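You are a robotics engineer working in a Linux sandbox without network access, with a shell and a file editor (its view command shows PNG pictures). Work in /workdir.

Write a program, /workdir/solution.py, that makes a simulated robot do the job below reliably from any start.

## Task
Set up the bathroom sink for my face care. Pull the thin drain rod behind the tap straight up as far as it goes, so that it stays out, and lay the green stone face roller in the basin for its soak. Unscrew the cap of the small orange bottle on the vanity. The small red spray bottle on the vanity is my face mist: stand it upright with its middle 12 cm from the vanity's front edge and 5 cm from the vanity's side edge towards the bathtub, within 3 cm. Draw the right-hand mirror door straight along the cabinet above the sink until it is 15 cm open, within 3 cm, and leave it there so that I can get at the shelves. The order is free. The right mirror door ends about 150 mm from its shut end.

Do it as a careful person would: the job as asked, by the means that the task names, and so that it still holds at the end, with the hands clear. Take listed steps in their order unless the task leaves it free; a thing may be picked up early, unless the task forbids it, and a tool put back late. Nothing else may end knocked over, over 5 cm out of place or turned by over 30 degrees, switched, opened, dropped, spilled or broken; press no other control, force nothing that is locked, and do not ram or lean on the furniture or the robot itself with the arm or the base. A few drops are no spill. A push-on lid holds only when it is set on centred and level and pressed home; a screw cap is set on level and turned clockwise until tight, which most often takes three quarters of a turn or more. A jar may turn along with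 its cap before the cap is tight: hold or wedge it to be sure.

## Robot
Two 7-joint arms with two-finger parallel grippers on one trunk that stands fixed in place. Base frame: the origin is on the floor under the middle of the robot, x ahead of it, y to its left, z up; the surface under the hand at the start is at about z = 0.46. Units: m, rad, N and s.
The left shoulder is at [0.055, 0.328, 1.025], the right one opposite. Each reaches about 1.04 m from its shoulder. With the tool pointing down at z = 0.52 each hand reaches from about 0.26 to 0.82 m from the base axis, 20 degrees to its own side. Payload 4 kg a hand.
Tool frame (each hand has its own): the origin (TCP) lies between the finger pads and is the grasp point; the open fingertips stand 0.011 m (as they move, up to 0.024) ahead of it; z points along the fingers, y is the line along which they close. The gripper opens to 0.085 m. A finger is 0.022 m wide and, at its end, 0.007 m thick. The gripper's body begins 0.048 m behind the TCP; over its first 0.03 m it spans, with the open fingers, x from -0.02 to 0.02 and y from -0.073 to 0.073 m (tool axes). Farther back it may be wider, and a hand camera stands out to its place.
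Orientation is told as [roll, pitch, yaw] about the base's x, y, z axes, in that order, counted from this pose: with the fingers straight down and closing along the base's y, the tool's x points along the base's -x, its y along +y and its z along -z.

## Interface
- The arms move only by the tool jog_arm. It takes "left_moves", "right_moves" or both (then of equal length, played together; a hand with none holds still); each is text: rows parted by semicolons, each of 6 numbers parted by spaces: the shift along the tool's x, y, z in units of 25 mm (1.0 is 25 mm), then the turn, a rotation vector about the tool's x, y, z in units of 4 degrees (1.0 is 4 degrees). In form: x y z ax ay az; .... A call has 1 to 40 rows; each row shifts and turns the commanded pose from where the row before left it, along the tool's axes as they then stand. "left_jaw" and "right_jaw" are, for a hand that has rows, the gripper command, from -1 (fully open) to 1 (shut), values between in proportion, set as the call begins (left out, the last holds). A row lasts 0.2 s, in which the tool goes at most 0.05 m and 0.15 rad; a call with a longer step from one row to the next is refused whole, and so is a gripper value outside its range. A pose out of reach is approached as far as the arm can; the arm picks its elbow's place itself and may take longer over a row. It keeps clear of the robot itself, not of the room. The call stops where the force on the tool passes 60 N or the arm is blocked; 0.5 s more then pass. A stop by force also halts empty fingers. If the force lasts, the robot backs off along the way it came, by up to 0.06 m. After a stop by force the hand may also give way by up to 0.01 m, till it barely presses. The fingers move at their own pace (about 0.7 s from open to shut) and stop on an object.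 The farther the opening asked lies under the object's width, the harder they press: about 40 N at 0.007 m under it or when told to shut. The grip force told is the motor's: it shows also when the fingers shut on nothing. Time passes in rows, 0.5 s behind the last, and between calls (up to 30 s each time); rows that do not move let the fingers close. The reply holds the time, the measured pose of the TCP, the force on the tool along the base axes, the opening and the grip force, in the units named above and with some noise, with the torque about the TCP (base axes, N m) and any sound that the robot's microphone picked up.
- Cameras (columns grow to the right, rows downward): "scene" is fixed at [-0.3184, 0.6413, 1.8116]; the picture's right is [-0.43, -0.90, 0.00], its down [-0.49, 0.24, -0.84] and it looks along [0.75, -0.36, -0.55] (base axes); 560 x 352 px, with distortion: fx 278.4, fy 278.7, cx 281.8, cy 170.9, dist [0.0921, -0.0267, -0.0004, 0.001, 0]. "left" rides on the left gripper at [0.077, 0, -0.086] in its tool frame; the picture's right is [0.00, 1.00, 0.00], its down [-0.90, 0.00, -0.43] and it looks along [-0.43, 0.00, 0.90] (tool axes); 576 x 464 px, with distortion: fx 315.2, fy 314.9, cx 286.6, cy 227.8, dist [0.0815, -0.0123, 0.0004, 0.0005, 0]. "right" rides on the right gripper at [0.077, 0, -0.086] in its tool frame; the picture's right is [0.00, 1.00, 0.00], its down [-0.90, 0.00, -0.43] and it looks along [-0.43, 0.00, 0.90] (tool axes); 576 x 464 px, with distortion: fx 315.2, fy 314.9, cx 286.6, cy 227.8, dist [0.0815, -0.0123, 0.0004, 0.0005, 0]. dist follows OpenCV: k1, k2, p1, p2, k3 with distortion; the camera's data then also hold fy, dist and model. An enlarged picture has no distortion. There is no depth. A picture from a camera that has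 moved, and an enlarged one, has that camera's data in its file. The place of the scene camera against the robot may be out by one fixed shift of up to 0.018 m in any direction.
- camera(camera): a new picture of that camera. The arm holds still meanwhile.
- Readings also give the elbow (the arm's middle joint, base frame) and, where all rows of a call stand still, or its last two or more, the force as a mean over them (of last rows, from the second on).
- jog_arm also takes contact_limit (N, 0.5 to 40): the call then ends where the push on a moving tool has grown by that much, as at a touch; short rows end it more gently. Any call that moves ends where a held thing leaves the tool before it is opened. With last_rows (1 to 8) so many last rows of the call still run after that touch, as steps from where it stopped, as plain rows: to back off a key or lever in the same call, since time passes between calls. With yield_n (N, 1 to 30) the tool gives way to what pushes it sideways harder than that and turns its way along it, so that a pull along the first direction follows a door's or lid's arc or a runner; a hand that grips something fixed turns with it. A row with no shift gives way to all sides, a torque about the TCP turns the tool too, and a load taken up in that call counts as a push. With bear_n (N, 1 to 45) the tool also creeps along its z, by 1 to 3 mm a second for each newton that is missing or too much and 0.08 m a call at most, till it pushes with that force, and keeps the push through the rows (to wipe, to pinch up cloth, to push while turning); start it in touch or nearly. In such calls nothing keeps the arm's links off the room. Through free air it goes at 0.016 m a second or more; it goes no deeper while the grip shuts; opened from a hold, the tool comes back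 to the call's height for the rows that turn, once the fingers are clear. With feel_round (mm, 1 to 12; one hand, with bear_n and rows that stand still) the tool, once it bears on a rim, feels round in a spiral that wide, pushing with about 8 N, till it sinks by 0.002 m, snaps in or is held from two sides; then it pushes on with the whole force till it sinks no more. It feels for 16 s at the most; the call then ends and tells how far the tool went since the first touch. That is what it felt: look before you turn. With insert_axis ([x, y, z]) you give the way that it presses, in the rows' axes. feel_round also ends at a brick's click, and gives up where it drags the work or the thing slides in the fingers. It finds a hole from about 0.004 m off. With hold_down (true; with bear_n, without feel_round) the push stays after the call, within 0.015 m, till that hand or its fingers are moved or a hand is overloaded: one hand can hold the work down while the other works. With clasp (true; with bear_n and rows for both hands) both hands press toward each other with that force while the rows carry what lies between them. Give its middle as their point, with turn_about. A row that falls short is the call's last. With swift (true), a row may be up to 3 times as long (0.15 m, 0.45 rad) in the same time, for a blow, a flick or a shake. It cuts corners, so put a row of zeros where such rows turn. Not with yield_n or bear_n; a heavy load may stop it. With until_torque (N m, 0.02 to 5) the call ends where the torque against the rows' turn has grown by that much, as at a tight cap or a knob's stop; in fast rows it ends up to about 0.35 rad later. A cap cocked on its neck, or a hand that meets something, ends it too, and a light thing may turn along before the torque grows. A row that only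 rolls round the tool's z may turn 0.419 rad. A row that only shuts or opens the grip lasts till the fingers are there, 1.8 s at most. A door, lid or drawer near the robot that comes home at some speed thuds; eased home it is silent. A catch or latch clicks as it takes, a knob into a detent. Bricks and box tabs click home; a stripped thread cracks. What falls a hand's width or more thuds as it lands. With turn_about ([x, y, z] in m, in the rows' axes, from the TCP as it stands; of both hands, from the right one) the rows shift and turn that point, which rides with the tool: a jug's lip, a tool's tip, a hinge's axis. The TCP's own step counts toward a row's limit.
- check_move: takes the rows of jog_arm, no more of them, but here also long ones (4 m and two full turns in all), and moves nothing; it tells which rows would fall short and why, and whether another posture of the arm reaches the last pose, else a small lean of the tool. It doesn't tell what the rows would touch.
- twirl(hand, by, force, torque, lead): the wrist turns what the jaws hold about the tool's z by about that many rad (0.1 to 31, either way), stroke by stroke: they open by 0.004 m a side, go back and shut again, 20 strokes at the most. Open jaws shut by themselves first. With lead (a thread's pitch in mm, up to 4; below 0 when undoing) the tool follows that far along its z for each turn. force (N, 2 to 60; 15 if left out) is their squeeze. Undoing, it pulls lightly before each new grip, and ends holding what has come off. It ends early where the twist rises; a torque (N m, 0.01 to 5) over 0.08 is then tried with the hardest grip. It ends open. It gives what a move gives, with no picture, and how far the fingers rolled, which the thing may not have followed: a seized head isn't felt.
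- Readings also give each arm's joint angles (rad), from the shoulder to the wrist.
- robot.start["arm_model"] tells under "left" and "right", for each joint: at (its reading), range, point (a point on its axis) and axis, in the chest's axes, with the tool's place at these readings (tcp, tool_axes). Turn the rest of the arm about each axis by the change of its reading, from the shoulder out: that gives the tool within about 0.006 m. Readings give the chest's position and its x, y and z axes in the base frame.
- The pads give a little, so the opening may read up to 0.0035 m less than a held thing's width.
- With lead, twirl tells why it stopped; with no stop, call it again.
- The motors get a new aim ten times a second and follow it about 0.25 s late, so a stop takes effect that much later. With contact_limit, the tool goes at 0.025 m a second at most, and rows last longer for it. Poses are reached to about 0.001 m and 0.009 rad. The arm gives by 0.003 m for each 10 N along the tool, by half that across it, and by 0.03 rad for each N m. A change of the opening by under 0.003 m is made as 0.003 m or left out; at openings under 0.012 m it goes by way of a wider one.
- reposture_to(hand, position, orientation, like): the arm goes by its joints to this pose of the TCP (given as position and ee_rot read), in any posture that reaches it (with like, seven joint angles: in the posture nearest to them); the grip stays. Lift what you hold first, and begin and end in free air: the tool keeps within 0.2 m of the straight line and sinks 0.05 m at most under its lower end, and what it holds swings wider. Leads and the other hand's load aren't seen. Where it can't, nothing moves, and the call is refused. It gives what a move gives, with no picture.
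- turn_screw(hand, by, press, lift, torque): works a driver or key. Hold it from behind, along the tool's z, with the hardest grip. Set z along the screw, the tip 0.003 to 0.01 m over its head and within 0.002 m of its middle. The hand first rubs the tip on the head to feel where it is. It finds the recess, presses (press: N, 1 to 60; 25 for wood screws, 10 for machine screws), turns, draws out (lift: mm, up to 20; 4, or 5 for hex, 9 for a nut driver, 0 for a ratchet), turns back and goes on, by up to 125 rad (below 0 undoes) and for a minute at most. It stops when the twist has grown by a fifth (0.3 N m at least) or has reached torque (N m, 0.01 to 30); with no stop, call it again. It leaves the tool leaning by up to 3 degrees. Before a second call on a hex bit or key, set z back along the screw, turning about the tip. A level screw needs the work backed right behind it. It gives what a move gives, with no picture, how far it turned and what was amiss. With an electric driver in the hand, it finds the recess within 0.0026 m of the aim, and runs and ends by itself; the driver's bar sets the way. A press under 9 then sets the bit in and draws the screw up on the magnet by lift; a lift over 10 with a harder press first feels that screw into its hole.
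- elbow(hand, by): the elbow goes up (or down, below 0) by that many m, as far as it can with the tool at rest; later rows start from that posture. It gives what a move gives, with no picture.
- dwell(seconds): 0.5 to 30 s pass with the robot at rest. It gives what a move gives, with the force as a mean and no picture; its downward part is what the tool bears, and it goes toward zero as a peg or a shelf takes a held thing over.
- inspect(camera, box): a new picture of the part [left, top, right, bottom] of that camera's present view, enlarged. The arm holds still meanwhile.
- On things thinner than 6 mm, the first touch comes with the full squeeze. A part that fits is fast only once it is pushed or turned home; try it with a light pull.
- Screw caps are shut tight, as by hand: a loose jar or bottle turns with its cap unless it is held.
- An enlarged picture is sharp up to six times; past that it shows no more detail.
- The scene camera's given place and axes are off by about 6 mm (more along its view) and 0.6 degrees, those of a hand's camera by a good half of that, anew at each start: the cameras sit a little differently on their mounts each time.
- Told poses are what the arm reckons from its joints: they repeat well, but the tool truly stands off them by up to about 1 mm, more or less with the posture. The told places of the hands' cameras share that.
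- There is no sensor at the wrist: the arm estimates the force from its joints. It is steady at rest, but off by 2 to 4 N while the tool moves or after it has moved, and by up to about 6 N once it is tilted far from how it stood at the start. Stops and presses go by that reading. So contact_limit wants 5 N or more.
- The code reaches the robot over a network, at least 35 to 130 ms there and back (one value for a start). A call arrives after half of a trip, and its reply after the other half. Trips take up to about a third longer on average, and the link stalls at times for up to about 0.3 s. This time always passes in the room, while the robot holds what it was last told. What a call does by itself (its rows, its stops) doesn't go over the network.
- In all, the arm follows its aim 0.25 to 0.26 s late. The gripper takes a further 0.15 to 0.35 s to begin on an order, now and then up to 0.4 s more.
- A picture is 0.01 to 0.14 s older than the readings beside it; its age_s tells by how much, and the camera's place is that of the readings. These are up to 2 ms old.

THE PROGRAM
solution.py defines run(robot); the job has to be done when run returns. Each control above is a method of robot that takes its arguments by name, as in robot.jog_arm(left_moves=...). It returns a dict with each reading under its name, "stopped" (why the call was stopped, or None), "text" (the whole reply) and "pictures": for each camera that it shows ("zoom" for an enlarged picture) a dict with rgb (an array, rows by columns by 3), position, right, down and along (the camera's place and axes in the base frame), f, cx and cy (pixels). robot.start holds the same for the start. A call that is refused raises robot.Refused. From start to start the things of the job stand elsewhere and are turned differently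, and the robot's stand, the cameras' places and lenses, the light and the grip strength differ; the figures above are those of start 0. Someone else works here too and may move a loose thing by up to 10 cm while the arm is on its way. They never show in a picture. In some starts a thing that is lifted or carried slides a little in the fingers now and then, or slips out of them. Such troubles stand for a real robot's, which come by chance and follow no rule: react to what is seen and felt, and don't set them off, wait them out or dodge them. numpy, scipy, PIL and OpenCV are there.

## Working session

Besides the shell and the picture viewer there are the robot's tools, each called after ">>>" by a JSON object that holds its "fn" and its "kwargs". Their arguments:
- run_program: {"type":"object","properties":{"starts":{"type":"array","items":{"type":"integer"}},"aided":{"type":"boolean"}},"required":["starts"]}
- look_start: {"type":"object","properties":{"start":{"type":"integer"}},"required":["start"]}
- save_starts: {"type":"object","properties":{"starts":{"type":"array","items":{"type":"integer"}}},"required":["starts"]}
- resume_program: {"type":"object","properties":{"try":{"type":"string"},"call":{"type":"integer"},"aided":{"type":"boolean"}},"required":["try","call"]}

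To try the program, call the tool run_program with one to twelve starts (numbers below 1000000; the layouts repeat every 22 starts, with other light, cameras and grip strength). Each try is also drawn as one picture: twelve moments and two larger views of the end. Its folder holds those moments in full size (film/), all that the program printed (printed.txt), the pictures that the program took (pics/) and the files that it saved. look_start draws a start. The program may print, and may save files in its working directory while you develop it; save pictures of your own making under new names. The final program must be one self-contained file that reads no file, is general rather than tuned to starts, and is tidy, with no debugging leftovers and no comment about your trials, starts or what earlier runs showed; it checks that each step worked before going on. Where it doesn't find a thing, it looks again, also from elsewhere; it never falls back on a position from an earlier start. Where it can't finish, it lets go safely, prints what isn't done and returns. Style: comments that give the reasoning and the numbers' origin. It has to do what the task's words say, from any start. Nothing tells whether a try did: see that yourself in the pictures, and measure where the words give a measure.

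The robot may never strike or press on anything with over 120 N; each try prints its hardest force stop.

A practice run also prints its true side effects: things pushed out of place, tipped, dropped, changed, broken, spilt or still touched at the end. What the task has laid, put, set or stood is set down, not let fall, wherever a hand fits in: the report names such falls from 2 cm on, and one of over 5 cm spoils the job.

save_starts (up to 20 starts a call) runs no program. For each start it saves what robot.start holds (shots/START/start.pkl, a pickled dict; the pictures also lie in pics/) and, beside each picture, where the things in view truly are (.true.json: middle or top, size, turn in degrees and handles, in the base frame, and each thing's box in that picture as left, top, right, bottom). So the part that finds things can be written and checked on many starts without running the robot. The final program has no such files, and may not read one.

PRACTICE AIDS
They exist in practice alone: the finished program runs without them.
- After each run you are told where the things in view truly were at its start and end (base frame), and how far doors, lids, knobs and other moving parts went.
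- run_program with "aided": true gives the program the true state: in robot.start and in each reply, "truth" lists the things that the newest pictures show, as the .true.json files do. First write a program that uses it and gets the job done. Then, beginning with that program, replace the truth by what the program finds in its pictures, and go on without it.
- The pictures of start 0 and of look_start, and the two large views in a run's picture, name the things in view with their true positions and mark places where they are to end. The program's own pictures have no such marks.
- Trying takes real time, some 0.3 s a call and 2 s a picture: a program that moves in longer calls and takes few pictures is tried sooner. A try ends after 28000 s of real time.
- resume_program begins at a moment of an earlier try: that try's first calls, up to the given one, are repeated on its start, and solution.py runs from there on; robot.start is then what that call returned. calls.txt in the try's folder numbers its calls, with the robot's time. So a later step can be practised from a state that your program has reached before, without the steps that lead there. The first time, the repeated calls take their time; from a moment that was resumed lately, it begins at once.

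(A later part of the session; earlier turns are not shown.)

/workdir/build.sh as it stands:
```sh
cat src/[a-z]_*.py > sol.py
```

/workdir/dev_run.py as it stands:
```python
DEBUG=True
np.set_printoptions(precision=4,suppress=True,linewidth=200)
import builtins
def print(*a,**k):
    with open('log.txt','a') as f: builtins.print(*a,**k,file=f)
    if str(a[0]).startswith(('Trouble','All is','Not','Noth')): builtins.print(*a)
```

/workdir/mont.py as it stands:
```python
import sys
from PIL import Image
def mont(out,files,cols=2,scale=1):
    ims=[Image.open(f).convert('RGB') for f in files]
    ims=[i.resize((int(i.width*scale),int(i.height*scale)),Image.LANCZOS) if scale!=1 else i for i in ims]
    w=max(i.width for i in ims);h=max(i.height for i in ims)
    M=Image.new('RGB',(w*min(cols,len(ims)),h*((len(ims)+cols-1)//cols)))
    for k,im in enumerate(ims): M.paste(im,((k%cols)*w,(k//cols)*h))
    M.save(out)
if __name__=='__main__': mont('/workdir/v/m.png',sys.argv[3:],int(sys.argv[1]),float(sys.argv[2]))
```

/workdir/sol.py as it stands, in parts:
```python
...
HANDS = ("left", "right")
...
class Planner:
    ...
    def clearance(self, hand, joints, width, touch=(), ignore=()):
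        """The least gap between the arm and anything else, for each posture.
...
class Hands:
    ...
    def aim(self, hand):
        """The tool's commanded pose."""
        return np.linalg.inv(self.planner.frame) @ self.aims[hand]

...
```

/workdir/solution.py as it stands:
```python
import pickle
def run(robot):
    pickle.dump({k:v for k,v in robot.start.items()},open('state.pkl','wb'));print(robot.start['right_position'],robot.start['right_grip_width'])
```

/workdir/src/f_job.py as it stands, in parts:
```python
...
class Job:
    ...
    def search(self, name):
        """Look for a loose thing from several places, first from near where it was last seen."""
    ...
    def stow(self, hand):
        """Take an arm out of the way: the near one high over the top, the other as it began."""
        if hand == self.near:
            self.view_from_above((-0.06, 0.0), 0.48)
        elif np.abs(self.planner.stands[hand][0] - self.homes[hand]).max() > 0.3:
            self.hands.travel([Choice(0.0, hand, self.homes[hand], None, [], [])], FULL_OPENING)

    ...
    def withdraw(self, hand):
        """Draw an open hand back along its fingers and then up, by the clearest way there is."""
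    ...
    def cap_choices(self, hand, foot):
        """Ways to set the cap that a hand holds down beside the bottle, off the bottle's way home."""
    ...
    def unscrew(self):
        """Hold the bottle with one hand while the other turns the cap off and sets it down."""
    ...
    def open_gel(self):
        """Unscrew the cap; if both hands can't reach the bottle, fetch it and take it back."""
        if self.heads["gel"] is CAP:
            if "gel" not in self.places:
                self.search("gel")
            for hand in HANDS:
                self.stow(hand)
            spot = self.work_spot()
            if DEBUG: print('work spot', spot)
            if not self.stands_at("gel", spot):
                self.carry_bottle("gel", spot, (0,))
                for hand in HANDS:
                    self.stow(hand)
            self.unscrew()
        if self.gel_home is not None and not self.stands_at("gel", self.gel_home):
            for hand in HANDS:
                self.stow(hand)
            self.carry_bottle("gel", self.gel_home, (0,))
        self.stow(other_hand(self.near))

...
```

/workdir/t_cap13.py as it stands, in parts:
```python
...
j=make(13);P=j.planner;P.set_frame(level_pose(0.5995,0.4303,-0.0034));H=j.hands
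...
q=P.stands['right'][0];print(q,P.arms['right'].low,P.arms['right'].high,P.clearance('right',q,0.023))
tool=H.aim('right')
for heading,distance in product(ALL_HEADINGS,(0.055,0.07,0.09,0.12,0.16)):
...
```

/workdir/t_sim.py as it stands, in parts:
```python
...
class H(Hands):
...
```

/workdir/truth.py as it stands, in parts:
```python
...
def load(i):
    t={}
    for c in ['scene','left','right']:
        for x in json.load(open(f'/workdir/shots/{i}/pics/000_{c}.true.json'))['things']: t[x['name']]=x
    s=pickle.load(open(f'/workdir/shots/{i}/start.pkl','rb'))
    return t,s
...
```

```bash
cd /workdir && python - <<'EOF'
def sub(path, old, new):
    s=open(path).read(); assert s.count(old)==1,(path,old[:60],s.count(old)); open(path,'w').write(s.replace(old,new))
F='src/f_job.py'
sub(F,'''            self.unscrew()
''','''            self.unscrew()
        self.search("gel")
''')
s=open('t_cap13.py').read()
s=s[:s.index("tool=H.aim('right')")]+'''
j.near='left';j.homes={h:np.array(truth.load(13)[1][f'{h}_joint angles']) for h in HANDS};H.world['gel']=j.places['gel']
print(len(j.cap_choices('right',foot)))
j.withdraw('left');print(H.tool('left')[:3,3],P.clearance('left',*P.stands['left']));print(len(j.cap_choices('right',foot)))
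j.stow('left');c=j.cap_choices('right',foot);print(len(c),c[0].script[3][:3,3])
'''
open('t_cap13.py','w').write(s)
EOF
sh build.sh; python t_cap13.py; cat sim2.sh; time sh sim2.sh "-m 1 0 1 4 5 6 7" "-m 1 13 14 21 2 9 18"
```

```text
left (array([-0.424,  1.103, -0.421,  1.716, -0.627,  1.354,  2.611]), 0.0324) [-0.218 -0.287  0.872] 0.44333
right (array([ 0.59 ,  0.827, -0.81 ,  1.225,  0.585,  1.323,  0.724]), 0.0223) [-0.224 -0.297  0.929] 0.7190400000000001
[ 0.593  0.809 -0.818  1.189  0.572  1.37   0.738] [-3.054 -2.199 -3.054  0.035 -3.054 -2.042 -3.054] [3.054 2.199 3.054 2.531 3.054 2.042 3.054] [0.01]
0
[-0.169 -0.203  0.969] [0.039]
0
24 [-0.137 -0.273  0.856]
#!/bin/sh
# sh sim2.sh "args1" "args2": two dry runs side by side
export OMP_NUM_THREADS=1 OPENBLAS_NUM_THREADS=1
timeout 560 python t_sim.py $1 > v/a.txt 2>&1 &
timeout 560 python t_sim.py $2 > v/b.txt 2>&1
wait; cat v/a.txt v/b.txt | sed 's/knob:[^ ]* knob/knob/'
0 mist@-0.04,0.25 gel@-0.04,-0.24 roller@-0.15,-0.15 (1s) knob:l0/62 (1s) door's:l-0/4 (1s) roller:l-108/90 (3s) mist:l0/50 (2s) gel:r0/14 cap:l-49/90 (7s) travel 21
1 mist@0.01,0.25 gel@0.04,-0.25 roller@-0.20,-0.18 (0s) knob:l-0/55 (0s) door's:l-0/4 (1s) roller:l-90/75 (2s) mist:l60/50 (2s) gel:l-45/50 gel:r30/14 cap:l-63/90 gel:l-45/50 (9s) travel 25
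4 mist@0.09,0.30 gel@-0.03,-0.22 roller@-0.16,-0.26 (1s) knob:r0/62 (1s) door's:r0/4 (1s) roller:r111/90 (2s) !!place_mist:no clear posture reaches it@place_mist>carry_bottle>reach_for>travel !!place_mist:no clear posture reaches it@place_mist>carry_bottle>reach_for>travel (2s) gel:l-30/14 cap:r-39/90 (4s) travel 21
5 mist@-0.03,0.30 gel@-0.11,-0.30 roller@-0.21,-0.11 (0s) knob:l-0/62 (0s) door's:l-0/4 (1s) roller:l-63/90 (2s) mist:l60/50 (3s) gel:l-90/50 gel:r30/14 cap:l-57/90 gel:l-0/50 (11s) travel 20
6 mist@0.00,0.23 gel@-0.04,-0.27 roller@-0.11,-0.25 (1s) knob:l-0/62 (1s) door's:l0/4 (1s) roller:l-90/75 (2s) mist:l75/50 (3s) gel:l15/50 gel:r30/14 cap:l-49/90 gel:l15/50 (11s) travel 19
7 mist@-0.01,0.28 gel@0.00,-0.29 roller@-0.10,-0.22 (0s) knob:l-0/55 (0s) door's:l-0/4 (1s) roller:l-60/60 (2s) mist:l60/50 (3s) gel:l-60/50 gel:r15/14 cap:l-63/90 gel:l-60/50 (9s) travel 27
13 mist@0.00,0.28 gel@-0.22,-0.24 roller@-0.20,-0.13 (1s) knob:l-0/62 (1s) door's:l0/-4 (1s) roller:l-108/90 (3s) mist:l0/50 (2s) gel:l-90/14 cap:r54/90 (17s) travel 30
14 mist@0.01,0.26 gel@-0.03,-0.22 roller@-0.16,-0.22 (1s) knob:r-0/62 (1s) door's:r-0/-4 (1s) roller:r-141/90 (2s) mist:r0/65 (3s) gel:r-120/35 gel:l-60/14 cap:r-102/90 gel:r-120/50 (11s) travel 21
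21 mist@0.01,0.31 gel@-0.17,-0.29 roller@-0.18,-0.15 (1s) knob:l0/62 (1s) door's:l-0/4 (1s) roller:l-104/90 (2s) mist:l45/65 (2s) gel:l60/14 cap:r90/90 (12s) travel 23
2 mist@0.02,0.29 gel@-0.05,-0.26 roller@-0.20,-0.08 (1s) knob:l-0/62 (1s) door's:l0/-4 (1s) roller:l-94/90 (4s) mist:l15/50 (2s) gel:r0/14 cap:l-41/90 (5s) travel 23
9 mist@-0.00,0.28 gel@-0.12,-0.24 roller@-0.18,-0.22 (1s) knob:l-0/62 (1s) door's:l-0/4 (1s) roller:l-90/75 (1s) mist:l75/50 (3s) gel:l-0/50 gel:r30/14 cap:l-5/90 gel:l-15/50 (11s) travel 23
18 mist@0.01,0.26 gel@-0.09,-0.21 roller@-0.18,-0.20 (1s) knob:l-0/62 (1s) door's:l0/4 (1s) roller:l-56/90 (2s) mist:l60/35 (3s) gel:r-30/14 cap:l-4/90 (7s) travel 19
real	1m43.955s
user	3m8.823s
sys	0m3.566s
```

```bash
cd /workdir && cat sol.py dev_run.py > solution.py
```

```text
(no output)
```

>>> {"fn": "run_program", "kwargs": {"starts": [13,7,5,21], "aided": true}}

```text
start 13: the program ran to its end; ended at 343 s after 224 calls; force stops 0; side effects: none; picture: runs/037_start13/film.png
truly, at the start (base frame, m): pop-up drain rod middle [0.796, 0.445, 0.879], slid to -0.0 (shut 0.0, open 0.02); jade face roller middle [0.43, 0.237, 0.838], turned 90.0 degrees; bathroom sink top [0.595, 0.432, 0.706], turned 0.0 degrees; right mirror door middle [0.757, 0.369, 1.505], slid to 0.0 (shut 0.0, open 0.27); travel shower gel middle [0.374, 0.134, 0.869], turned -162.0 degrees; face mist bottle middle [0.646, 0.715, 0.87], turned -70.0 degrees; vanity far corner top [0.47, 0.705, 0.829], turned 0.0 degrees; travel shower gel cap middle [0.374, 0.134, 0.907], turned -162.0 degrees; air freshener can middle [0.676, -0.268, 1.305], turned -89.0 degrees; hand sanitizer bottle middle [0.699, -0.352, 1.283], turned -80.0 degrees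; mousse can middle [0.677, -0.201, 1.3], turned -101.0 degrees; hair dryer middle [0.688, -0.386, 1.005], turned -90.0 degrees; body lotion bottle middle [0.697, -0.441, 1.293], turned -80.0 degrees; foot balm tube middle [0.674, -0.539, 1.282], turned -77.0 degrees; fuchsia lipstick cap middle [0.685, -0.1, 1.02], turned 0.0 degrees; water spray trigger middle [0.723, 0.185, 0.96], turned to -0.0 degrees (shut 0.0, open 22.0)
truly, at the end (base frame, m): pop-up drain rod middle [0.796, 0.445, 0.899], slid to 0.02 (shut 0.0, open 0.02); jade face roller middle [0.579, 0.429, 0.718], turned 90.0 degrees; bathroom sink top [0.595, 0.432, 0.706], turned 0.0 degrees; right mirror door middle [0.757, 0.515, 1.505], slid to 0.1458 (shut 0.0, open 0.27); travel shower gel middle [0.374, 0.134, 0.869], turned -161.0 degrees; face mist bottle middle [0.478, 0.703, 0.87], turned -70.0 degrees; vanity far corner top [0.47, 0.705, 0.829], turned 0.0 degrees; hand soap pump middle [0.69, 0.653, 0.997], slid to -0.0 (shut 0.0, open 0.014); air freshener can middle [0.676, -0.268, 1.305], turned -89.0 degrees; hand sanitizer bottle middle [0.699, -0.352, 1.283], turned -80.0 degrees; mousse can middle [0.677, -0.201, 1.3], turned -101.0 degrees; hair dryer middle [0.688, -0.386, 1.005], turned -90.0 degrees; body lotion bottle middle [0.697, -0.441, 1.293], turned -80.0 degrees; face mist spray button middle [0.478, 0.703, 0.919], slid to -0.0 (shut 0.0, open 0.005); beard wash pump middle [0.783, 0.275, 0.997], slid to -0.0 (shut 0.0, open 0.014); body lotion pump middle [0.748, 0.716, 1.047], slid to -0.0 (shut 0.0, open 0.014)
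truly, parts that move: pop-up drain rod slides from 0 (shut) to 20 (open) mm: -0 at the start, -0 to 20 on the way, 20 at the end; right mirror door slides from 0 (shut) to 270 (open) mm: 0 at the start, 0 to 145.8 on the way, 145.8 at the end; water spray trigger turns from 0 (shut) to 22 (open) degrees: -0 at the start, -0 to -0 on the way, -0 at the end; beard wash pump slides from 0 (shut) to 14 (open) mm: -0 at the start, -0 to -0 on the way, -0 at the end; hand soap pump slides from 0 (shut) to 14 (open) mm: -0 at the start, -0 to -0 on the way, -0 at the end; cold sink handle turns from 0 (shut) to 70 (open) degrees: 0 at the start, 0 to 0 on the way, 0 at the end; hot sink handle turns from 0 (shut) to 70 (open) degrees: 0 at the start, 0 to 0 on the way, 0 at the end; body lotion pump slides from 0 (shut) to 14 (open) mm: -0 at the start, -0 to -0 on the way, -0 at the end
All is done.

start 7: the program ran to its end; ended at 483 s after 329 calls; force stops 0; side effects: none; picture: runs/037_start7/film.png
truly, at the start (base frame, m): pop-up drain rod middle [0.849, 0.489, 0.879], slid to -0.0 (shut 0.0, open 0.02); jade face roller middle [0.714, 0.093, 0.838], turned -15.0 degrees; bathroom sink top [0.716, 0.337, 0.706], turned 45.0 degrees; right mirror door middle [0.875, 0.407, 1.505], slid to 0.0 (shut 0.0, open 0.27); travel shower gel middle [0.897, 0.092, 0.869], turned 110.0 degrees; face mist bottle middle [0.552, 0.573, 0.87], turned -25.0 degrees; vanity far corner top [0.435, 0.442, 0.829], turned 45.0 degrees; hand soap pump middle [0.627, 0.561, 0.997], slid to -0.0 (shut 0.0, open 0.014); face mist spray button middle [0.552, 0.573, 0.919], slid to -0.0 (shut 0.0, open 0.005); body lotion pump middle [0.623, 0.646, 1.047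], slid to -0.0 (shut 0.0, open 0.014); hand soap bottle middle [0.626, 0.57, 0.899], turned 5.0 degrees
truly, at the end (base frame, m): pop-up drain rod middle [0.849, 0.489, 0.899], slid to 0.02 (shut 0.0, open 0.02); jade face roller middle [0.707, 0.321, 0.718], turned -45.0 degrees; bathroom sink top [0.716, 0.337, 0.706], turned 45.0 degrees; right mirror door middle [0.771, 0.512, 1.505], slid to 0.1476 (shut 0.0, open 0.27); travel shower gel middle [0.895, 0.09, 0.869], turned 115.0 degrees; face mist bottle middle [0.441, 0.446, 0.87], turned 5.0 degrees; vanity far corner top [0.435, 0.442, 0.829], turned 45.0 degrees; hand soap pump middle [0.627, 0.561, 0.997], slid to -0.0 (shut 0.0, open 0.014); travel hair mask middle [0.856, 0.499, 1.365], turned -34.0 degrees; travel sun lotion middle [0.894, 0.463, 1.365], turned -37.0 degrees; travel shampoo middle [0.926, 0.427, 1.365], turned -54.0 degrees; travel sun lotion cap middle [0.894, 0.463, 1.403], turned -37.0 degrees; travel shampoo cap middle [0.926, 0.427, 1.403], turned -54.0 degrees; face mist spray button middle [0.441, 0.446, 0.919], slid to -0.0 (shut 0.0, open 0.005); travel shower gel cap middle [0.556, 0.215, 0.837], turned 169.0 degrees; beard wash pump middle [0.96, 0.36, 0.997], slid to -0.0 (shut 0.0, open 0.014)
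truly, parts that move: pop-up drain rod slides from 0 (shut) to 20 (open) mm: -0 at the start, -0 to 20 on the way, 20 at the end; right mirror door slides from 0 (shut) to 270 (open) mm: 0 at the start, 0 to 147.6 on the way, 147.6 at the end; hand soap pump slides from 0 (shut) to 14 (open) mm: -0 at the start, -0 to -0 on the way, -0 at the end; face mist spray button slides from 0 (shut) to 5 (open) mm: -0 at the start, -0 to -0 on the way, -0 at the end; body lotion pump slides from 0 (shut) to 14 (open) mm: -0 at the start, -0 to -0 on the way, -0 at the end; beard wash pump slides from 0 (shut) to 14 (open) mm: -0 at the start, -0 to -0 on the way, -0 at the end; water spray trigger turns from 0 (shut) to 22 (open) degrees: -0 at the start, -0 to -0 on the way, -0 at the end; outlet reset button slides from 0 (shut) to 3 (open) mm: -0 at the start, -0 to -0 on the way, -0 at the end
Trouble with the drain rod: the rod's end wasn't felt.
Trouble with the drain rod: the rod's end wasn't felt.
All is done.

start 5: the program ran to its end; ended at 461 s after 307 calls; force stops 0; side effects: none; picture: runs/037_start5/film.png
truly, at the start (base frame, m): pop-up drain rod middle [0.779, 0.559, 0.879], slid to -0.0 (shut 0.0, open 0.02); jade face roller middle [0.621, 0.168, 0.838], turned 113.0 degrees; bathroom sink top [0.646, 0.408, 0.706], turned 45.0 degrees; right mirror door middle [0.805, 0.478, 1.505], slid to 0.0 (shut 0.0, open 0.27); travel shower gel middle [0.822, 0.174, 0.869], turned -24.0 degrees; face mist bottle middle [0.482, 0.644, 0.87], turned -25.0 degrees; vanity far corner top [0.364, 0.513, 0.829], turned 45.0 degrees; hand soap pump middle [0.557, 0.631, 0.997], slid to -0.0 (shut 0.0, open 0.014); face mist spray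 button middle [0.482, 0.644, 0.919], slid to -0.0 (shut 0.0, open 0.005); hand soap bottle middle [0.556, 0.641, 0.899], turned 5.0 degrees; body lotion pump middle [0.553, 0.717, 1.047], slid to -0.0 (shut 0.0, open 0.014)
truly, at the end (base frame, m): pop-up drain rod middle [0.779, 0.559, 0.899], slid to 0.02 (shut 0.0, open 0.02); jade face roller middle [0.641, 0.385, 0.719], turned 135.0 degrees; bathroom sink top [0.646, 0.408, 0.706], turned 45.0 degrees; right mirror door middle [0.702, 0.581, 1.505], slid to 0.1458 (shut 0.0, open 0.27); travel shower gel middle [0.823, 0.174, 0.869], turned -8.0 degrees; face mist bottle middle [0.37, 0.517, 0.87], turned 35.0 degrees; vanity far corner top [0.364, 0.513, 0.829], turned 45.0 degrees; hand soap pump middle [0.557, 0.631, 0.997], slid to -0.0 (shut 0.0, open 0.014); travel sun lotion middle [0.823, 0.534, 1.365], turned -37.0 degrees; travel shampoo middle [0.855, 0.498, 1.365], turned -54.0 degrees; travel shampoo cap middle [0.855, 0.498, 1.403], turned -54.0 degrees; beard wash pump middle [0.889, 0.43, 0.997], slid to -0.0 (shut 0.0, open 0.014); hair dryer plug middle [0.954, 0.452, 1.156], turned -45.0 degrees; travel shower gel cap middle [0.612, 0.178, 0.837], turned 69.0 degrees; hot sink handle middle [0.712, 0.58, 0.888], turned to 0.0 degrees (shut 0.0, open 70.0); cold sink handle middle [0.799, 0.493, 0.888], turned to 0.0 degrees (shut 0.0, open 70.0)
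truly, parts that move: pop-up drain rod slides from 0 (shut) to 20 (open) mm: -0 at the start, -0 to 20 on the way, 20 at the end; right mirror door slides from 0 (shut) to 270 (open) mm: 0 at the start, 0 to 145.8 on the way, 145.8 at the end; hand soap pump slides from 0 (shut) to 14 (open) mm: -0 at the start, -0 to -0 on the way, -0 at the end; face mist spray button slides from 0 (shut) to 5 (open) mm: -0 at the start, -0 to -0 on the way, -0 at the end; body lotion pump slides from 0 (shut) to 14 (open) mm: -0 at the start, -0 to -0 on the way, -0 at the end; beard wash pump slides from 0 (shut) to 14 (open) mm: -0 at the start, -0 to -0 on the way, -0 at the end; cold sink handle turns from 0 (shut) to 70 (open) degrees: 0 at the start, 0 to 0 on the way, 0 at the end; hot sink handle turns from 0 (shut) to 70 (open) degrees: 0 at the start, 0 to 0 on the way, 0 at the end
Trouble with the face roller: the roller doesn't show at the bottom of the basin.
Trouble with the face roller: the roller doesn't show standing or lying on the vanity as it should.
Trouble with the face roller: the roller doesn't show standing or lying on the vanity as it should.
Not done: the face roller.

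start 21: the program ran to its end; ended at 796 s after 499 calls; force stops 0; side effects: none; picture: runs/037_start21/film.png
truly, at the start (base frame, m): pop-up drain rod middle [0.746, 0.445, 0.879], slid to -0.0 (shut 0.0, open 0.02); jade face roller middle [0.384, 0.266, 0.838], turned 82.0 degrees; bathroom sink top [0.545, 0.432, 0.706], turned 0.0 degrees; right mirror door middle [0.707, 0.369, 1.505], slid to 0.0 (shut 0.0, open 0.27); travel shower gel middle [0.429, 0.129, 0.869], turned 10.0 degrees; face mist bottle middle [0.596, 0.715, 0.87], turned -70.0 degrees; vanity far corner top [0.42, 0.705, 0.829], turned 0.0 degrees; hair dryer switch middle [0.627, -0.343, 1.021], slid to 0.0 (shut 0.0, open 0.018); travel shower gel cap middle [0.429, 0.129, 0.907], turned 10.0 degrees; hand sanitizer bottle middle [0.649, -0.352, 1.283], turned -80.0 degrees; air freshener can middle [0.626, -0.268, 1.305], turned -89.0 degrees; hair dryer middle [0.638, -0.386, 1.005], turned -90.0 degrees; body lotion bottle middle [0.647, -0.441, 1.293], turned -80.0 degrees; mousse can middle [0.627, -0.201, 1.3], turned -101.0 degrees; foot balm tube middle [0.624, -0.539, 1.282], turned -77.0 degrees; hand sanitizer pump middle [0.642, -0.354, 1.378], slid to -0.0 (shut 0.0, open 0.014)
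truly, at the end (base frame, m): pop-up drain rod middle [0.746, 0.445, 0.899], slid to 0.02 (shut 0.0, open 0.02); jade face roller middle [0.528, 0.429, 0.718], turned 90.0 degrees; bathroom sink top [0.545, 0.432, 0.706], turned 0.0 degrees; right mirror door middle [0.707, 0.518, 1.505], slid to 0.1494 (shut 0.0, open 0.27); travel shower gel middle [0.421, 0.13, 0.869], turned 68.0 degrees; face mist bottle middle [0.426, 0.705, 0.87], turned -70.0 degrees; vanity far corner top [0.42, 0.705, 0.829], turned 0.0 degrees; hair dryer switch middle [0.627, -0.343, 1.021], slid to 0.0 (shut 0.0, open 0.018); hand sanitizer bottle middle [0.649, -0.352, 1.283], turned -80.0 degrees; air freshener can middle [0.626, -0.268, 1.305], turned -89.0 degrees; hair dryer middle [0.638, -0.386, 1.005], turned -90.0 degrees; body lotion bottle middle [0.647, -0.441, 1.293], turned -80.0 degrees; mousse can middle [0.627, -0.201, 1.3], turned -101.0 degrees; foot balm tube middle [0.624, -0.539, 1.282], turned -77.0 degrees; beard wash pump middle [0.733, 0.275, 0.997], slid to -0.0 (shut 0.0, open 0.014); hand soap pump middle [0.64, 0.653, 0.997], slid to -0.0 (shut 0.0, open 0.014)
truly, parts that move: pop-up drain rod slides from 0 (shut) to 20 (open) mm: -0 at the start, -0 to 20 on the way, 20 at the end; right mirror door slides from 0 (shut) to 270 (open) mm: 0 at the start, 0 to 149.4 on the way, 149.4 at the end; hair dryer switch slides from 0 (shut) to 18 (open) mm: 0 at the start, 0 to 0 on the way, 0 at the end; hand sanitizer pump slides from 0 (shut) to 14 (open) mm: -0 at the start, -0 to -0 on the way, -0 at the end; water spray trigger turns from 0 (shut) to 22 (open) degrees: -0 at the start, -0 to -0 on the way, -0 at the end; beard wash pump slides from 0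 (shut) to 14 (open) mm: -0 at the start, -0 to -0 on the way, -0 at the end; hand soap pump slides from 0 (shut) to 14 (open) mm: -0 at the start, -0 to -0 on the way, -0 at the end; body lotion pump slides from 0 (shut) to 14 (open) mm: -0 at the start, -0 to -0 on the way, -0 at the end
All is done.
```

```bash
cd /workdir; head -16 runs/037_start7/log.txt | cut -c1-520; echo; grep -v "^  pressed" runs/037_start21/log.txt | sed -n '12,200p' | cut -c1-170
```

```text
elbow left [ 1.56  -0.218  1.332  1.621  0.213  1.571  2.906] [0.3381]
elbow right [ 1.56  -0.218  1.33   1.621  0.211  1.573  2.908] [0.3377]
vanity [0.7194 0.3362 0.7851] mount [-0.0029 -0.0021  0.0045  0.0085  0.0014 -0.0015] share 0.8341968911917098 match 0.7211312
   seen mist [0.0489 0.2856 0.829 ] err mm [-0.1 -0.2] t 21.3
   seen gel [-0.0474 -0.3007  0.829 ] err mm [-0.4 -2.4] t 21.3
   seen roller [-0.1759 -0.1714  0.829 ] err mm [-0.2 -3.2] t 21.3
FRAME ERR [ 0.0018 -0.003   0.    ] -0.0002699007527722007
   bar 0.4 at 0.5 rival -0.012
take knob left 0.012 [-2.4747 -0.4956  4.9   ] [ 0.5613  0.0022 -0.8276] [-0.8276 -0.0032 -0.5613]
  (0.0007 2.0)  (0.0023 3.0)  (0.0056 3.7)  (0.0089 3.6)  (0.0123 4.5)  (0.0148 3.8)  (0.0179 2.6)  (0.0194 4.3)  (0.0194 7.4)  (0.0194 9.7)  (0.0194 10.1)take knob left 0.0115 [-0.7073  0.5655 -2.4   ] [ 0.5737  0.0049 -0.8191] [-0.8191  0.0001 -0.5737]
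  (0.0003 1.9)  (0.0003 4.9)  (0.0003 6.8)  (0.0003 8.2)  (0.0003 8.6)  (0.0004 8.9)  (0.0004 9.0)  (0.0004 9.1)  (0.0004 9.1)  (0.0005 -0.8)Trouble with the drain rod: the rod's end wasn't felt.
   bar 0.276 at 0.5 rival -0.017
take knob left 0.0115 [-6.5059  1.8367  5.1   ] [ 0.5605 -0.0026 -0.8281] [-0.8281 -0.0065 -0.5605]
  (0.0005 2.1)  (0.0006 4.8)  (0.0006 7.7)  (0.0006 9.9)  (0.0007 10.4)take knob left 0.0115 [-0.9195  0.919  -0.9   ] [ 0.577   0.0063 -0.8168] [-0.8168  0.0009 -0.577 ]
  (0.0003 3.0)  (0.0004 7.6)  (0.0004 8.6)  (0.0004 8.1)  (0.0004 8.7)  (0.0005 8.7)  (0.0005 8.3)  (0.0005 9.3)  (0.0005 9.8)  (0.0006 4.7)Trouble with the drain rod: the rod's end wasn't felt.
   bar 0.3 at 0.5 rival -0.011

  door 0.0002812910831991311 [-0.701   0.8992 -1.1   ] 0.0121
  door 0.1461809845636992 [-2.995  -4.6033 -1.6   ] 0.0121
  door 0.14988142040119057 [-3.5951 -4.5039 -1.3   ] 0.0121
   bar 0.267 at -2.5 rival 0.133
   REPOSTURE left from [-0.6712  0.0327 -0.0677  1.4924  1.2275 -0.0906  1.1444] like [-0.7265 -0.002  -0.2052  1.5306  1.1806  0.067   1.1094] got [-0.524 -0.009 -0.003 
   seen roller [-0.1622 -0.1646  0.829 ] err mm [1.1 0.5] t 101.9
   seen roller [-0.1622 -0.1634  0.829 ] err mm [1.2 1.8] t 104.9
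   seen roller [-0.1621 -0.1637  0.829 ] err mm [1.3 1.4] t 106.5
   seen roller [-0.1621 -0.1623  0.829 ] err mm [1.3 2.8] t 108.1
   BACK OUT roller 4 True
   seen roller [-0.1638 -0.1666  0.829 ] err mm [-0.5 -1.4] t 117.7
   seen roller [-0.1624 -0.1644  0.829 ] err mm [1.  0.7] t 126.1
   seen roller [-0.1623 -0.1635  0.829 ] err mm [1.  1.7] t 129.0
   seen roller [-0.1621 -0.1633  0.829 ] err mm [1.2 1.9] t 130.7
   seen roller [-0.1622 -0.1632  0.829 ] err mm [1.2 2. ] t 132.4
take roller left 0.0121 [0.7989 1.0009 0.    ] [ 0.0038 -0.0015 -1.    ] [-0.1343 -0.9909  0.001 ]
set down True [ 0.0006 -0.0005  0.0197] [-0.0997 -0.3001  0.5   ] 0.0121
in basin [-0.0189 -0.003   0.706 ]
   seen mist [0.0503 0.2836 0.829 ] err mm [ 2.1 -0.5] t 165.0
   seen mist [0.05  0.283 0.829] err mm [ 1.9 -1.1] t 167.5
   seen mist [0.0495 0.2829 0.829 ] err mm [ 1.4 -1.2] t 169.2
   BACK OUT mist 3 True
   seen mist [0.0494 0.2833 0.829 ] err mm [ 1.3 -0.8] t 178.9
   seen mist [0.0502 0.2835 0.829 ] err mm [ 2.1 -0.6] t 186.1
   seen mist [0.05   0.2835 0.829 ] err mm [ 1.9 -0.6] t 188.5
take mist bottle left 0.0335 [ 1.2011 -0.9987 -0.4   ] [ 0.6419  0.003  -0.7668] [0.7668 0.0012 0.6419]
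set down True [0.     0.0008 0.0053] [ 0.4009 -0.7996  0.2   ] 0.0335
   seen mist [-0.1194  0.2734  0.829 ] err mm [ 2.4 -0.5] t 206.8
work spot [-0.1172 -0.3029  0.829 ]
mount right [ 0.0031 -0.0003 -0.0042  0.0001 -0.0003 -0.0018] 0.5284552845528455
   seen gel [-0.1165 -0.3015  0.829 ] err mm [1.7 0.6] t 240.7
mount right [ 0.0028 -0.0001 -0.0023  0.0002 -0.0003 -0.0016] 0.5
   seen gel [-0.1165 -0.3015  0.829 ] err mm [1.7 0.6] t 244.9
mount right [ 0.0028 -0.0002 -0.0023  0.0002 -0.0003 -0.0018] 0.5040650406504065
   seen gel [-0.1172 -0.3015  0.829 ] err mm [1.  0.6] t 246.6
mount right [ 0.0027 -0.0002 -0.0023  0.0002 -0.0003 -0.0018] 0.504
   seen gel [-0.1167 -0.3011  0.829 ] err mm [1.5 1. ] t 248.4
mount right [ 0.0043 -0.0012 -0.0119 -0.0003  0.0012  0.0004] 0.6
   seen gel [-0.117 -0.301  0.829] err mm [1.2 1.1] t 250.0
take gel bottle right 0.0319 [-0.2991 -0.8003  1.5   ] [ 0.9707 -0.0001 -0.2404] [ 0.2404 -0.003   0.9707]
   seen gel [-0.118 -0.301  0.829] err mm [0.2 0.1] t 262.7
take cap left 0.0229 [-1.199  -0.9013 -0.1   ] [-0.001   0.0017 -1.    ] [ 0.498  -0.8672 -0.002 ]
  lifted -0.0001 [-0.1184 -0.3008  0.9311] [ 0.7007 -0.5992 -7.2   ] [-1.8986 -1.3021  6.    ] 0.0229 0.0304
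rim 0.007 0.0229 [-0.1178 -0.3014  0.9358] [ 0.3001 -0.0997 -0.6   ]
  turned 0.0229 [-0.1154 -0.3003  0.9234] [-0.1039  3.5999 16.9   ] [(26.0, 0), (26.0, 0)]
take cap left 0.0229 [-0.3991 -0.8004 -1.    ] [-0.001   0.0017 -1.    ] [ 0.5015 -0.8652 -0.002 ]
  lifted 0.0002 [-0.1189 -0.3019  0.9316] [ 1.3996  0.4015 -6.4   ] [-0.2986 -1.3003  7.2   ] 0.0229 0.0307
take cap left 0.0229 [ 0.6001 -0.0993 -0.5   ] [ 0.0007  0.0027 -1.    ] [ 0.4997 -0.8662 -0.002 ]
  lifted 0.0002 [-0.1188 -0.3024  0.9309] [-1.7995 -0.502  -7.1   ] [-0.0986 -1.3001  6.9   ] 0.0229 0.0307
take cap left 0.0229 [ 1.0992  0.7012 -0.5   ] [-0.0035 -0.002  -1.    ] [ 0.498  -0.8672  0.    ]
  lifted 0.0 [-0.1181 -0.3022  0.9322] [-0.101   0.8999 -6.7   ] [ 0.2021 -1.8998  6.9   ] 0.0229 0.0307
take cap left 0.0229 [1.4999 0.1016 0.6   ] [-0.0006  0.0031 -1.    ] [ 0.5015 -0.8652 -0.003 ]
  lifted -0.0001 [-0.1183 -0.3015  0.9317] [-1.5018  1.5984 -7.1   ] [ 0.7013 -1.1992  6.7   ] 0.0229 0.0304
take cap left 0.0229 [ 0.2013 -1.1998  0.    ] [ 0.0025  0.0037 -1.    ] [ 0.5006 -0.8657 -0.002 ]
  lifted 0.0001 [-0.1184 -0.302   0.9317] [-0.3002  0.1997 -7.5   ] [ 0.3022 -1.9997  7.5   ] 0.0229 0.0304
rim 0.007 0.0229 [-0.118  -0.3022  0.937 ] [ 0.3002 -0.1997  1.2   ]
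  turned 0.0229 [-0.1153 -0.3009  0.9234] [-0.4053  4.7996 16.6   ] [(26.0, 0), (29.0, 0)]
take cap left 0.0229 [-1.8977 -2.1021  0.3   ] [-0.001   0.0017 -1.    ] [ 0.5015 -0.8652 -0.002 ]
  lifted 0.0001 [-0.1217 -0.3042  0.9324] [ 0.2976  2.2003 -4.3   ] [-0.1968 -2.9002  6.9   ] 0.0229 0.0304
take cap left 0.0229 [ 2.1997  0.3024 -0.1   ] [ 0.0031  0.0006 -1.    ] [ 0.5023 -0.8647  0.001 ]
  lifted 0.0002 [-0.1213 -0.3038  0.9322] [-0.0033  3.     -6.    ] [-0.7962 -3.5009  6.2   ] 0.0229 0.0304
take cap left 0.0229 [1.9984 1.5022 0.4   ] [ 0.0025  0.0037 -1.    ] [ 0.5006 -0.8657 -0.002 ]
  lifted 0.0001 [-0.1215 -0.3039  0.9328] [-0.8011  0.9991 -7.4   ] [-0.197  -2.7002  7.2   ] 0.0229 0.0304
take cap left 0.0229 [1.4992 0.7016 0.2   ] [ 0.0021  0.0024 -1.    ] [ 0.5023 -0.8647 -0.001 ]
  lifted 0.0001 [-0.1211 -0.3032  0.9324] [ 0.9985  1.4011 -6.    ] [-1.0967 -3.0012  7.3   ] 0.0229 0.0304
take cap left 0.0229 [ 0.7979  1.9009 -0.8   ] [-0.0027  0.0007 -1.    ] [ 0.5041 -0.8637 -0.002 ]
  lifted 0.0002 [-0.1214 -0.3024  0.9328] [ 0.1968  2.9002 -6.1   ] [-2.0969 -2.8023  7.7   ] 0.0229 0.0304
rim 0.007 0.0229 [-0.1208 -0.3025  0.9364] [ 0.8989  1.001  -0.1   ]
  turned 0.0223 [-0.119  -0.3025  0.9231] [ 0.3957  3.9004 17.8   ] [(26.0, 0), (35.0, 0)]
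take cap left 0.0229 [1.0995 0.5012 0.9   ] [ 0.0035  0.002  -1.    ] [ 0.5058 -0.8627  0.    ]
  lifted 0.0003 [-0.1215 -0.3026  0.9321] [ 0.6002 -0.1993 -5.9   ] [-0.497  -2.7005  7.2   ] 0.0232 0.0304
take cap left 0.0229 [1.7999 0.102  1.    ] [ 0.0007  0.0027 -1.    ] [ 0.5006 -0.8657 -0.002 ]
  lifted 0.0001 [-0.1213 -0.3032  0.9325] [-0.0013  1.2    -6.8   ] [-0.2976 -2.2003  7.3   ] 0.0232 0.0304
take cap left 0.0229 [1.7989 1.002  0.4   ] [ 0.0007  0.0027 -1.    ] [ 0.5023 -0.8647 -0.002 ]
  lifted 0.0003 [-0.1206 -0.3025  0.9325] [-1.5024  2.1984 -7.2   ] [-0.098  -1.8001  7.8   ] 0.0232 0.0304
take cap left 0.0229 [-0.9987 -1.2011  0.1   ] [ 0.0035  0.002  -1.    ] [ 0.5006 -0.8657 -0.    ]
  lifted -0.0001 [-0.1208 -0.3028  0.9315] [-1.2021  1.8987 -6.9   ] [-0.5964 -3.3007  5.6   ] 0.0232 0.0304
take cap left 0.0229 [1.7991 0.802  0.8   ] [ 0.0017  0.001  -1.    ] [ 0.4997 -0.8662  0.    ]
  lifted -0.0001 [-0.1211 -0.3019  0.9319] [-0.0003  0.3    -7.6   ] [-0.0007  0.6     9.1   ] 0.0232 0.0304
rim 0.007 0.0232 [-0.1208 -0.3023  0.9355] [0.9993 0.6011 0.7   ]
  turned 0.0232 [-0.1191 -0.3018  0.9233] [-1.406   5.4985 19.3   ] [(48.0, 0), (57.0, 0)]
take cap left 0.0232 [-2.1978 -2.0024  1.4   ] [ 0.  0. -1.] [ 0.5023 -0.8647  0.    ]
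  lifted -0.0002 [-0.1246 -0.3     0.9313] [-0.5038  3.4995 -6.5   ] [ 0.7058 -5.2992  5.8   ] 0.0229 0.0304
take cap left 0.0229 [-4.197  -2.7046  0.6   ] [-0.0033 -0.0042 -1.    ] [ 0.5041 -0.8637  0.002 ]
  lifted -0.0001 [-0.1256 -0.3015  0.9318] [-2.0027  2.4978 -6.1   ] [ 1.5039 -3.5984  7.3   ] 0.0229 0.0301
take cap left 0.0229 [-2.1979 -1.9024  0.9   ] [-0.0058  0.0001 -1.    ] [ 0.5058 -0.8627 -0.003 ]
  lifted 0.0001 [-0.1263 -0.3014  0.9325] [-0.601   0.8993 -5.1   ] [ 1.8026 -2.398   6.4   ] 0.0229 0.0301
take cap left 0.0229 [-2.2963 -3.4025  0.2   ] [-0.0019  0.0012 -1.    ] [ 0.5041 -0.8637 -0.002 ]
  lifted 0.0002 [-0.1276 -0.3021  0.9323] [-1.4007  0.5985 -6.    ] [ 0.3025 -2.2997  6.9   ] 0.0229 0.0301
take cap left 0.0229 [-1.9976 -2.2022  0.3   ] [-0.0016 -0.0032 -1.    ] [ 0.5041 -0.8637  0.002 ]
  lifted -0.0001 [-0.1275 -0.3015  0.9325] [-2.4019  1.6974 -6.7   ] [ 0.5032 -2.8995  6.3   ] 0.0229 0.0301
rim 0.007 0.022 [-0.1272 -0.302   0.9356] [-1.4984 -1.5016 -0.5   ]
  turned 0.0223 [-0.1248 -0.3019  0.9246] [-0.3016  1.4997 18.    ] [(68.0, 0), (131.0, 0)]
take cap left 0.0223 [ 1.3995  0.5015 -1.4   ] [ 0.  0. -1.] [ 0.5067 -0.8621  0.    ]
  lifted -0.0002 [-0.1276 -0.3017  0.9329] [ 2.6008 -0.6972 -4.    ] [-3.2977 -2.1036  4.8   ] 0.0223 0.0301
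take cap left 0.0229 [ 0.5996  0.4007 -0.3   ] [ 0.0041 -0.0011 -1.    ] [ 0.5058 -0.8627  0.003 ]
  lifted 0.0 [-0.1275 -0.302   0.9322] [ 2.4999  0.1027 -6.2   ] [-2.1001  0.0977  5.7   ] 0.0229 0.0301
take cap left 0.0229 [ 1.399   0.9015 -0.4   ] [ 0.0016  0.0032 -1.    ] [ 0.5023 -0.8647 -0.002 ]
  lifted 0.006 [-0.1276 -0.3019  0.9357] [-0.1986 -1.3002 -0.8   ] [ 0.0007 -0.6     2.2   ] 0.0229 0.0301
set down True [-0.001   0.0002  0.0045] [-0.7995 -0.5009 -0.8   ] 0.0229
   seen gel [-0.1249 -0.3031  0.829 ] err mm [ 1.3 -2. ] t 789.4
   seen mist [-0.1208  0.2738  0.829 ] err mm [ 1.1 -0.1] t 793.5
All is done.
```

```bash
cd /workdir && sed -n '10,50p' runs/037_start5/log.txt | cut -c1-170; ls runs/037_start5/pics/*.png | sed 's/.*\///' | tr '\n' ' '
```

```text
  (0.0002 4.6)  (0.0002 10.9)   bar 0.242 at 3.0 rival 0.056
take door's handle left 0.012 [1.1203 2.9741 0.8   ] [ 0.9977  0.0023 -0.0677] [-0.0677 -0.0002 -0.9977]
  door 0.004015296348669095 [1.1203 2.9741 0.8   ] 0.012
  door 0.1431024941352721 [ 3.2664 -3.6648  1.7   ] 0.012
  door 0.1499611179620876 [ 4.045 -3.874  2.3  ] 0.012
   bar 0.263 at -1.5 rival 0.077
   seen roller [-0.1838 -0.1408  0.829 ] err mm [3.3 9. ] t 83.0
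   BACK OUT roller 0 False
   seen roller [-0.1831 -0.1395  0.829 ] err mm [ 3.9 10.4] t 87.8
   seen roller [-0.1837 -0.141   0.829 ] err mm [3.3 8.8] t 90.8
   seen roller [-0.1841 -0.1419  0.829 ] err mm [3.  7.9] t 92.3
   seen roller [-0.1851 -0.1451  0.829 ] err mm [1.9 4.7] t 93.8
   seen roller [-0.1855 -0.1461  0.829 ] err mm [1.5 3.7] t 95.4
take roller left 0.012 [ 0.3506  0.7791 -0.1   ] [-0.0028  0.0011 -1.    ] [-0.3667 -0.9303  0.    ]
set down True [ 0.0001 -0.0004  0.0213] [1.1976 1.2066 0.3   ] 0.012
in basin None
in basin None
Trouble with the face roller: the roller doesn't show at the bottom of the basin.
in basin None
in basin None
Trouble with the face roller: the roller doesn't show standing or lying on the vanity as it should.
in basin None
in basin None
Trouble with the face roller: the roller doesn't show standing or lying on the vanity as it should.
   seen mist [0.0485 0.2868 0.829 ] err mm [-1.1  0.9] t 204.6
   seen mist [0.0482 0.2866 0.829 ] err mm [-1.4  0.7] t 206.6
   seen mist [0.0484 0.2862 0.829 ] err mm [-1.3  0.3] t 208.1
   seen mist [0.0485 0.2866 0.829 ] err mm [-1.2  0.7] t 209.6
   seen mist [0.0482 0.2869 0.829 ] err mm [-1.4  1. ] t 211.1
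take mist bottle left 0.0336 [0.6335 0.7802 0.1   ] [ 0.4223 -0.     -0.9064] [ 0.9064 -0.0001  0.4223]
set down True [ 0.0002 -0.0001  0.0066] [ 0.4216  0.7087 -0.5   ] 0.0336
   seen mist [-0.1204  0.2746  0.829 ] err mm [-1.1 -0.1] t 222.8
   seen gel [-0.0412 -0.288   0.829 ] err mm [-1.1 -0.8] t 228.9
work spot [-0.2   -0.19   0.829]
   seen gel [-0.0405 -0.287   0.829 ] err mm [-0.3  0.2] t 242.1
   seen gel [-0.0404 -0.287   0.829 ] err mm [-0.3  0.2] t 244.4
   seen gel [-0.0406 -0.2874  0.829 ] err mm [-0.4 -0.2] t 245.9
   seen gel [-0.0408 -0.2868  0.829 ] err mm [-0.7  0.4] t 247.3
   seen gel [-0.0409 -0.2867  0.829 ] err mm [-0.8  0.5] t 248.8
take gel bottle left 0.0324 [1.267  1.5604 1.    ] [ 0.3198 -0.5575 -0.7661] [ 0.3863 -0.6616  0.6427]
set down True [0.0003 0.0002 0.0063] [1.5503 1.42   2.1   ] 0.0324
000_left.png 000_right.png 000_scene.png 006_left.png 009_left.png 011_left.png 016_left.png 052_left.png 065_left.png 070_left.png 075_left.png 077_left.png 080_left.png 082_left.png 084_left.png 101_left.png 104_left.png 112_left.png 115_left.png 118_left.png 120_left.png 123_left.png 126_left.png 129_left.png 134_left.png 138_left.png 140_left.png 142_left.png 145_left.png 148_left.png 150_left.png 160_left.png 162_left.png 164_left.png 166_left.png 168_left.png 178_left.png 183_left.png 185_left.png 191_left.png 193_left.png 195_left.png 197_left.png 199_left.png 209_left.png 214_left.png 223_right.png 226_right.png 228_right.png 230_right.png 232_right.png 239_left.png 260_right.png 304_left.png 316_left.png 318_left.png 324_left.png 326_left.png 328_left.png 330_left.png 332_left.png 342_left.png 347_left.png 349_left.png 
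```

```bash
cd /workdir; for r in runs/034_* runs/036_* runs/037_*; do echo $r $(stat -c %y $r/solution.py | cut -c1-19) $(stat -c %y $r/pics/000_left.png 2>/dev/null| cut -c12-19) $(stat -c %y $r/log.txt 2>/dev/null| cut -c12-19) $(stat -c %y $r/film.png | cut -c12-19); done; python mont.py 3 0.8 runs/037_start5/pics/{075,080,084,101,104,115}_left.png
```

```text
runs/034_start13 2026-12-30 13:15:24 00:00:00 13:26:45 00:00:00
runs/034_start14 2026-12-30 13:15:21 00:00:00 13:33:57 00:00:00
runs/034_start7 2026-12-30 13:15:24 00:00:00 13:32:17 00:00:00
runs/034_start9 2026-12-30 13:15:24 00:00:00 13:28:32 00:00:00
runs/036_start13 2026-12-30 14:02:47 00:00:00
runs/037_start13 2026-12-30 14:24:09 00:00:00 14:36:26 00:00:00
runs/037_start21 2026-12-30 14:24:09 00:00:00 14:56:33 00:00:00
runs/037_start5 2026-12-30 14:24:10 00:00:00 14:40:44 00:00:00
runs/037_start7 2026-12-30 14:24:09 00:00:00 14:41:26 00:00:00
```

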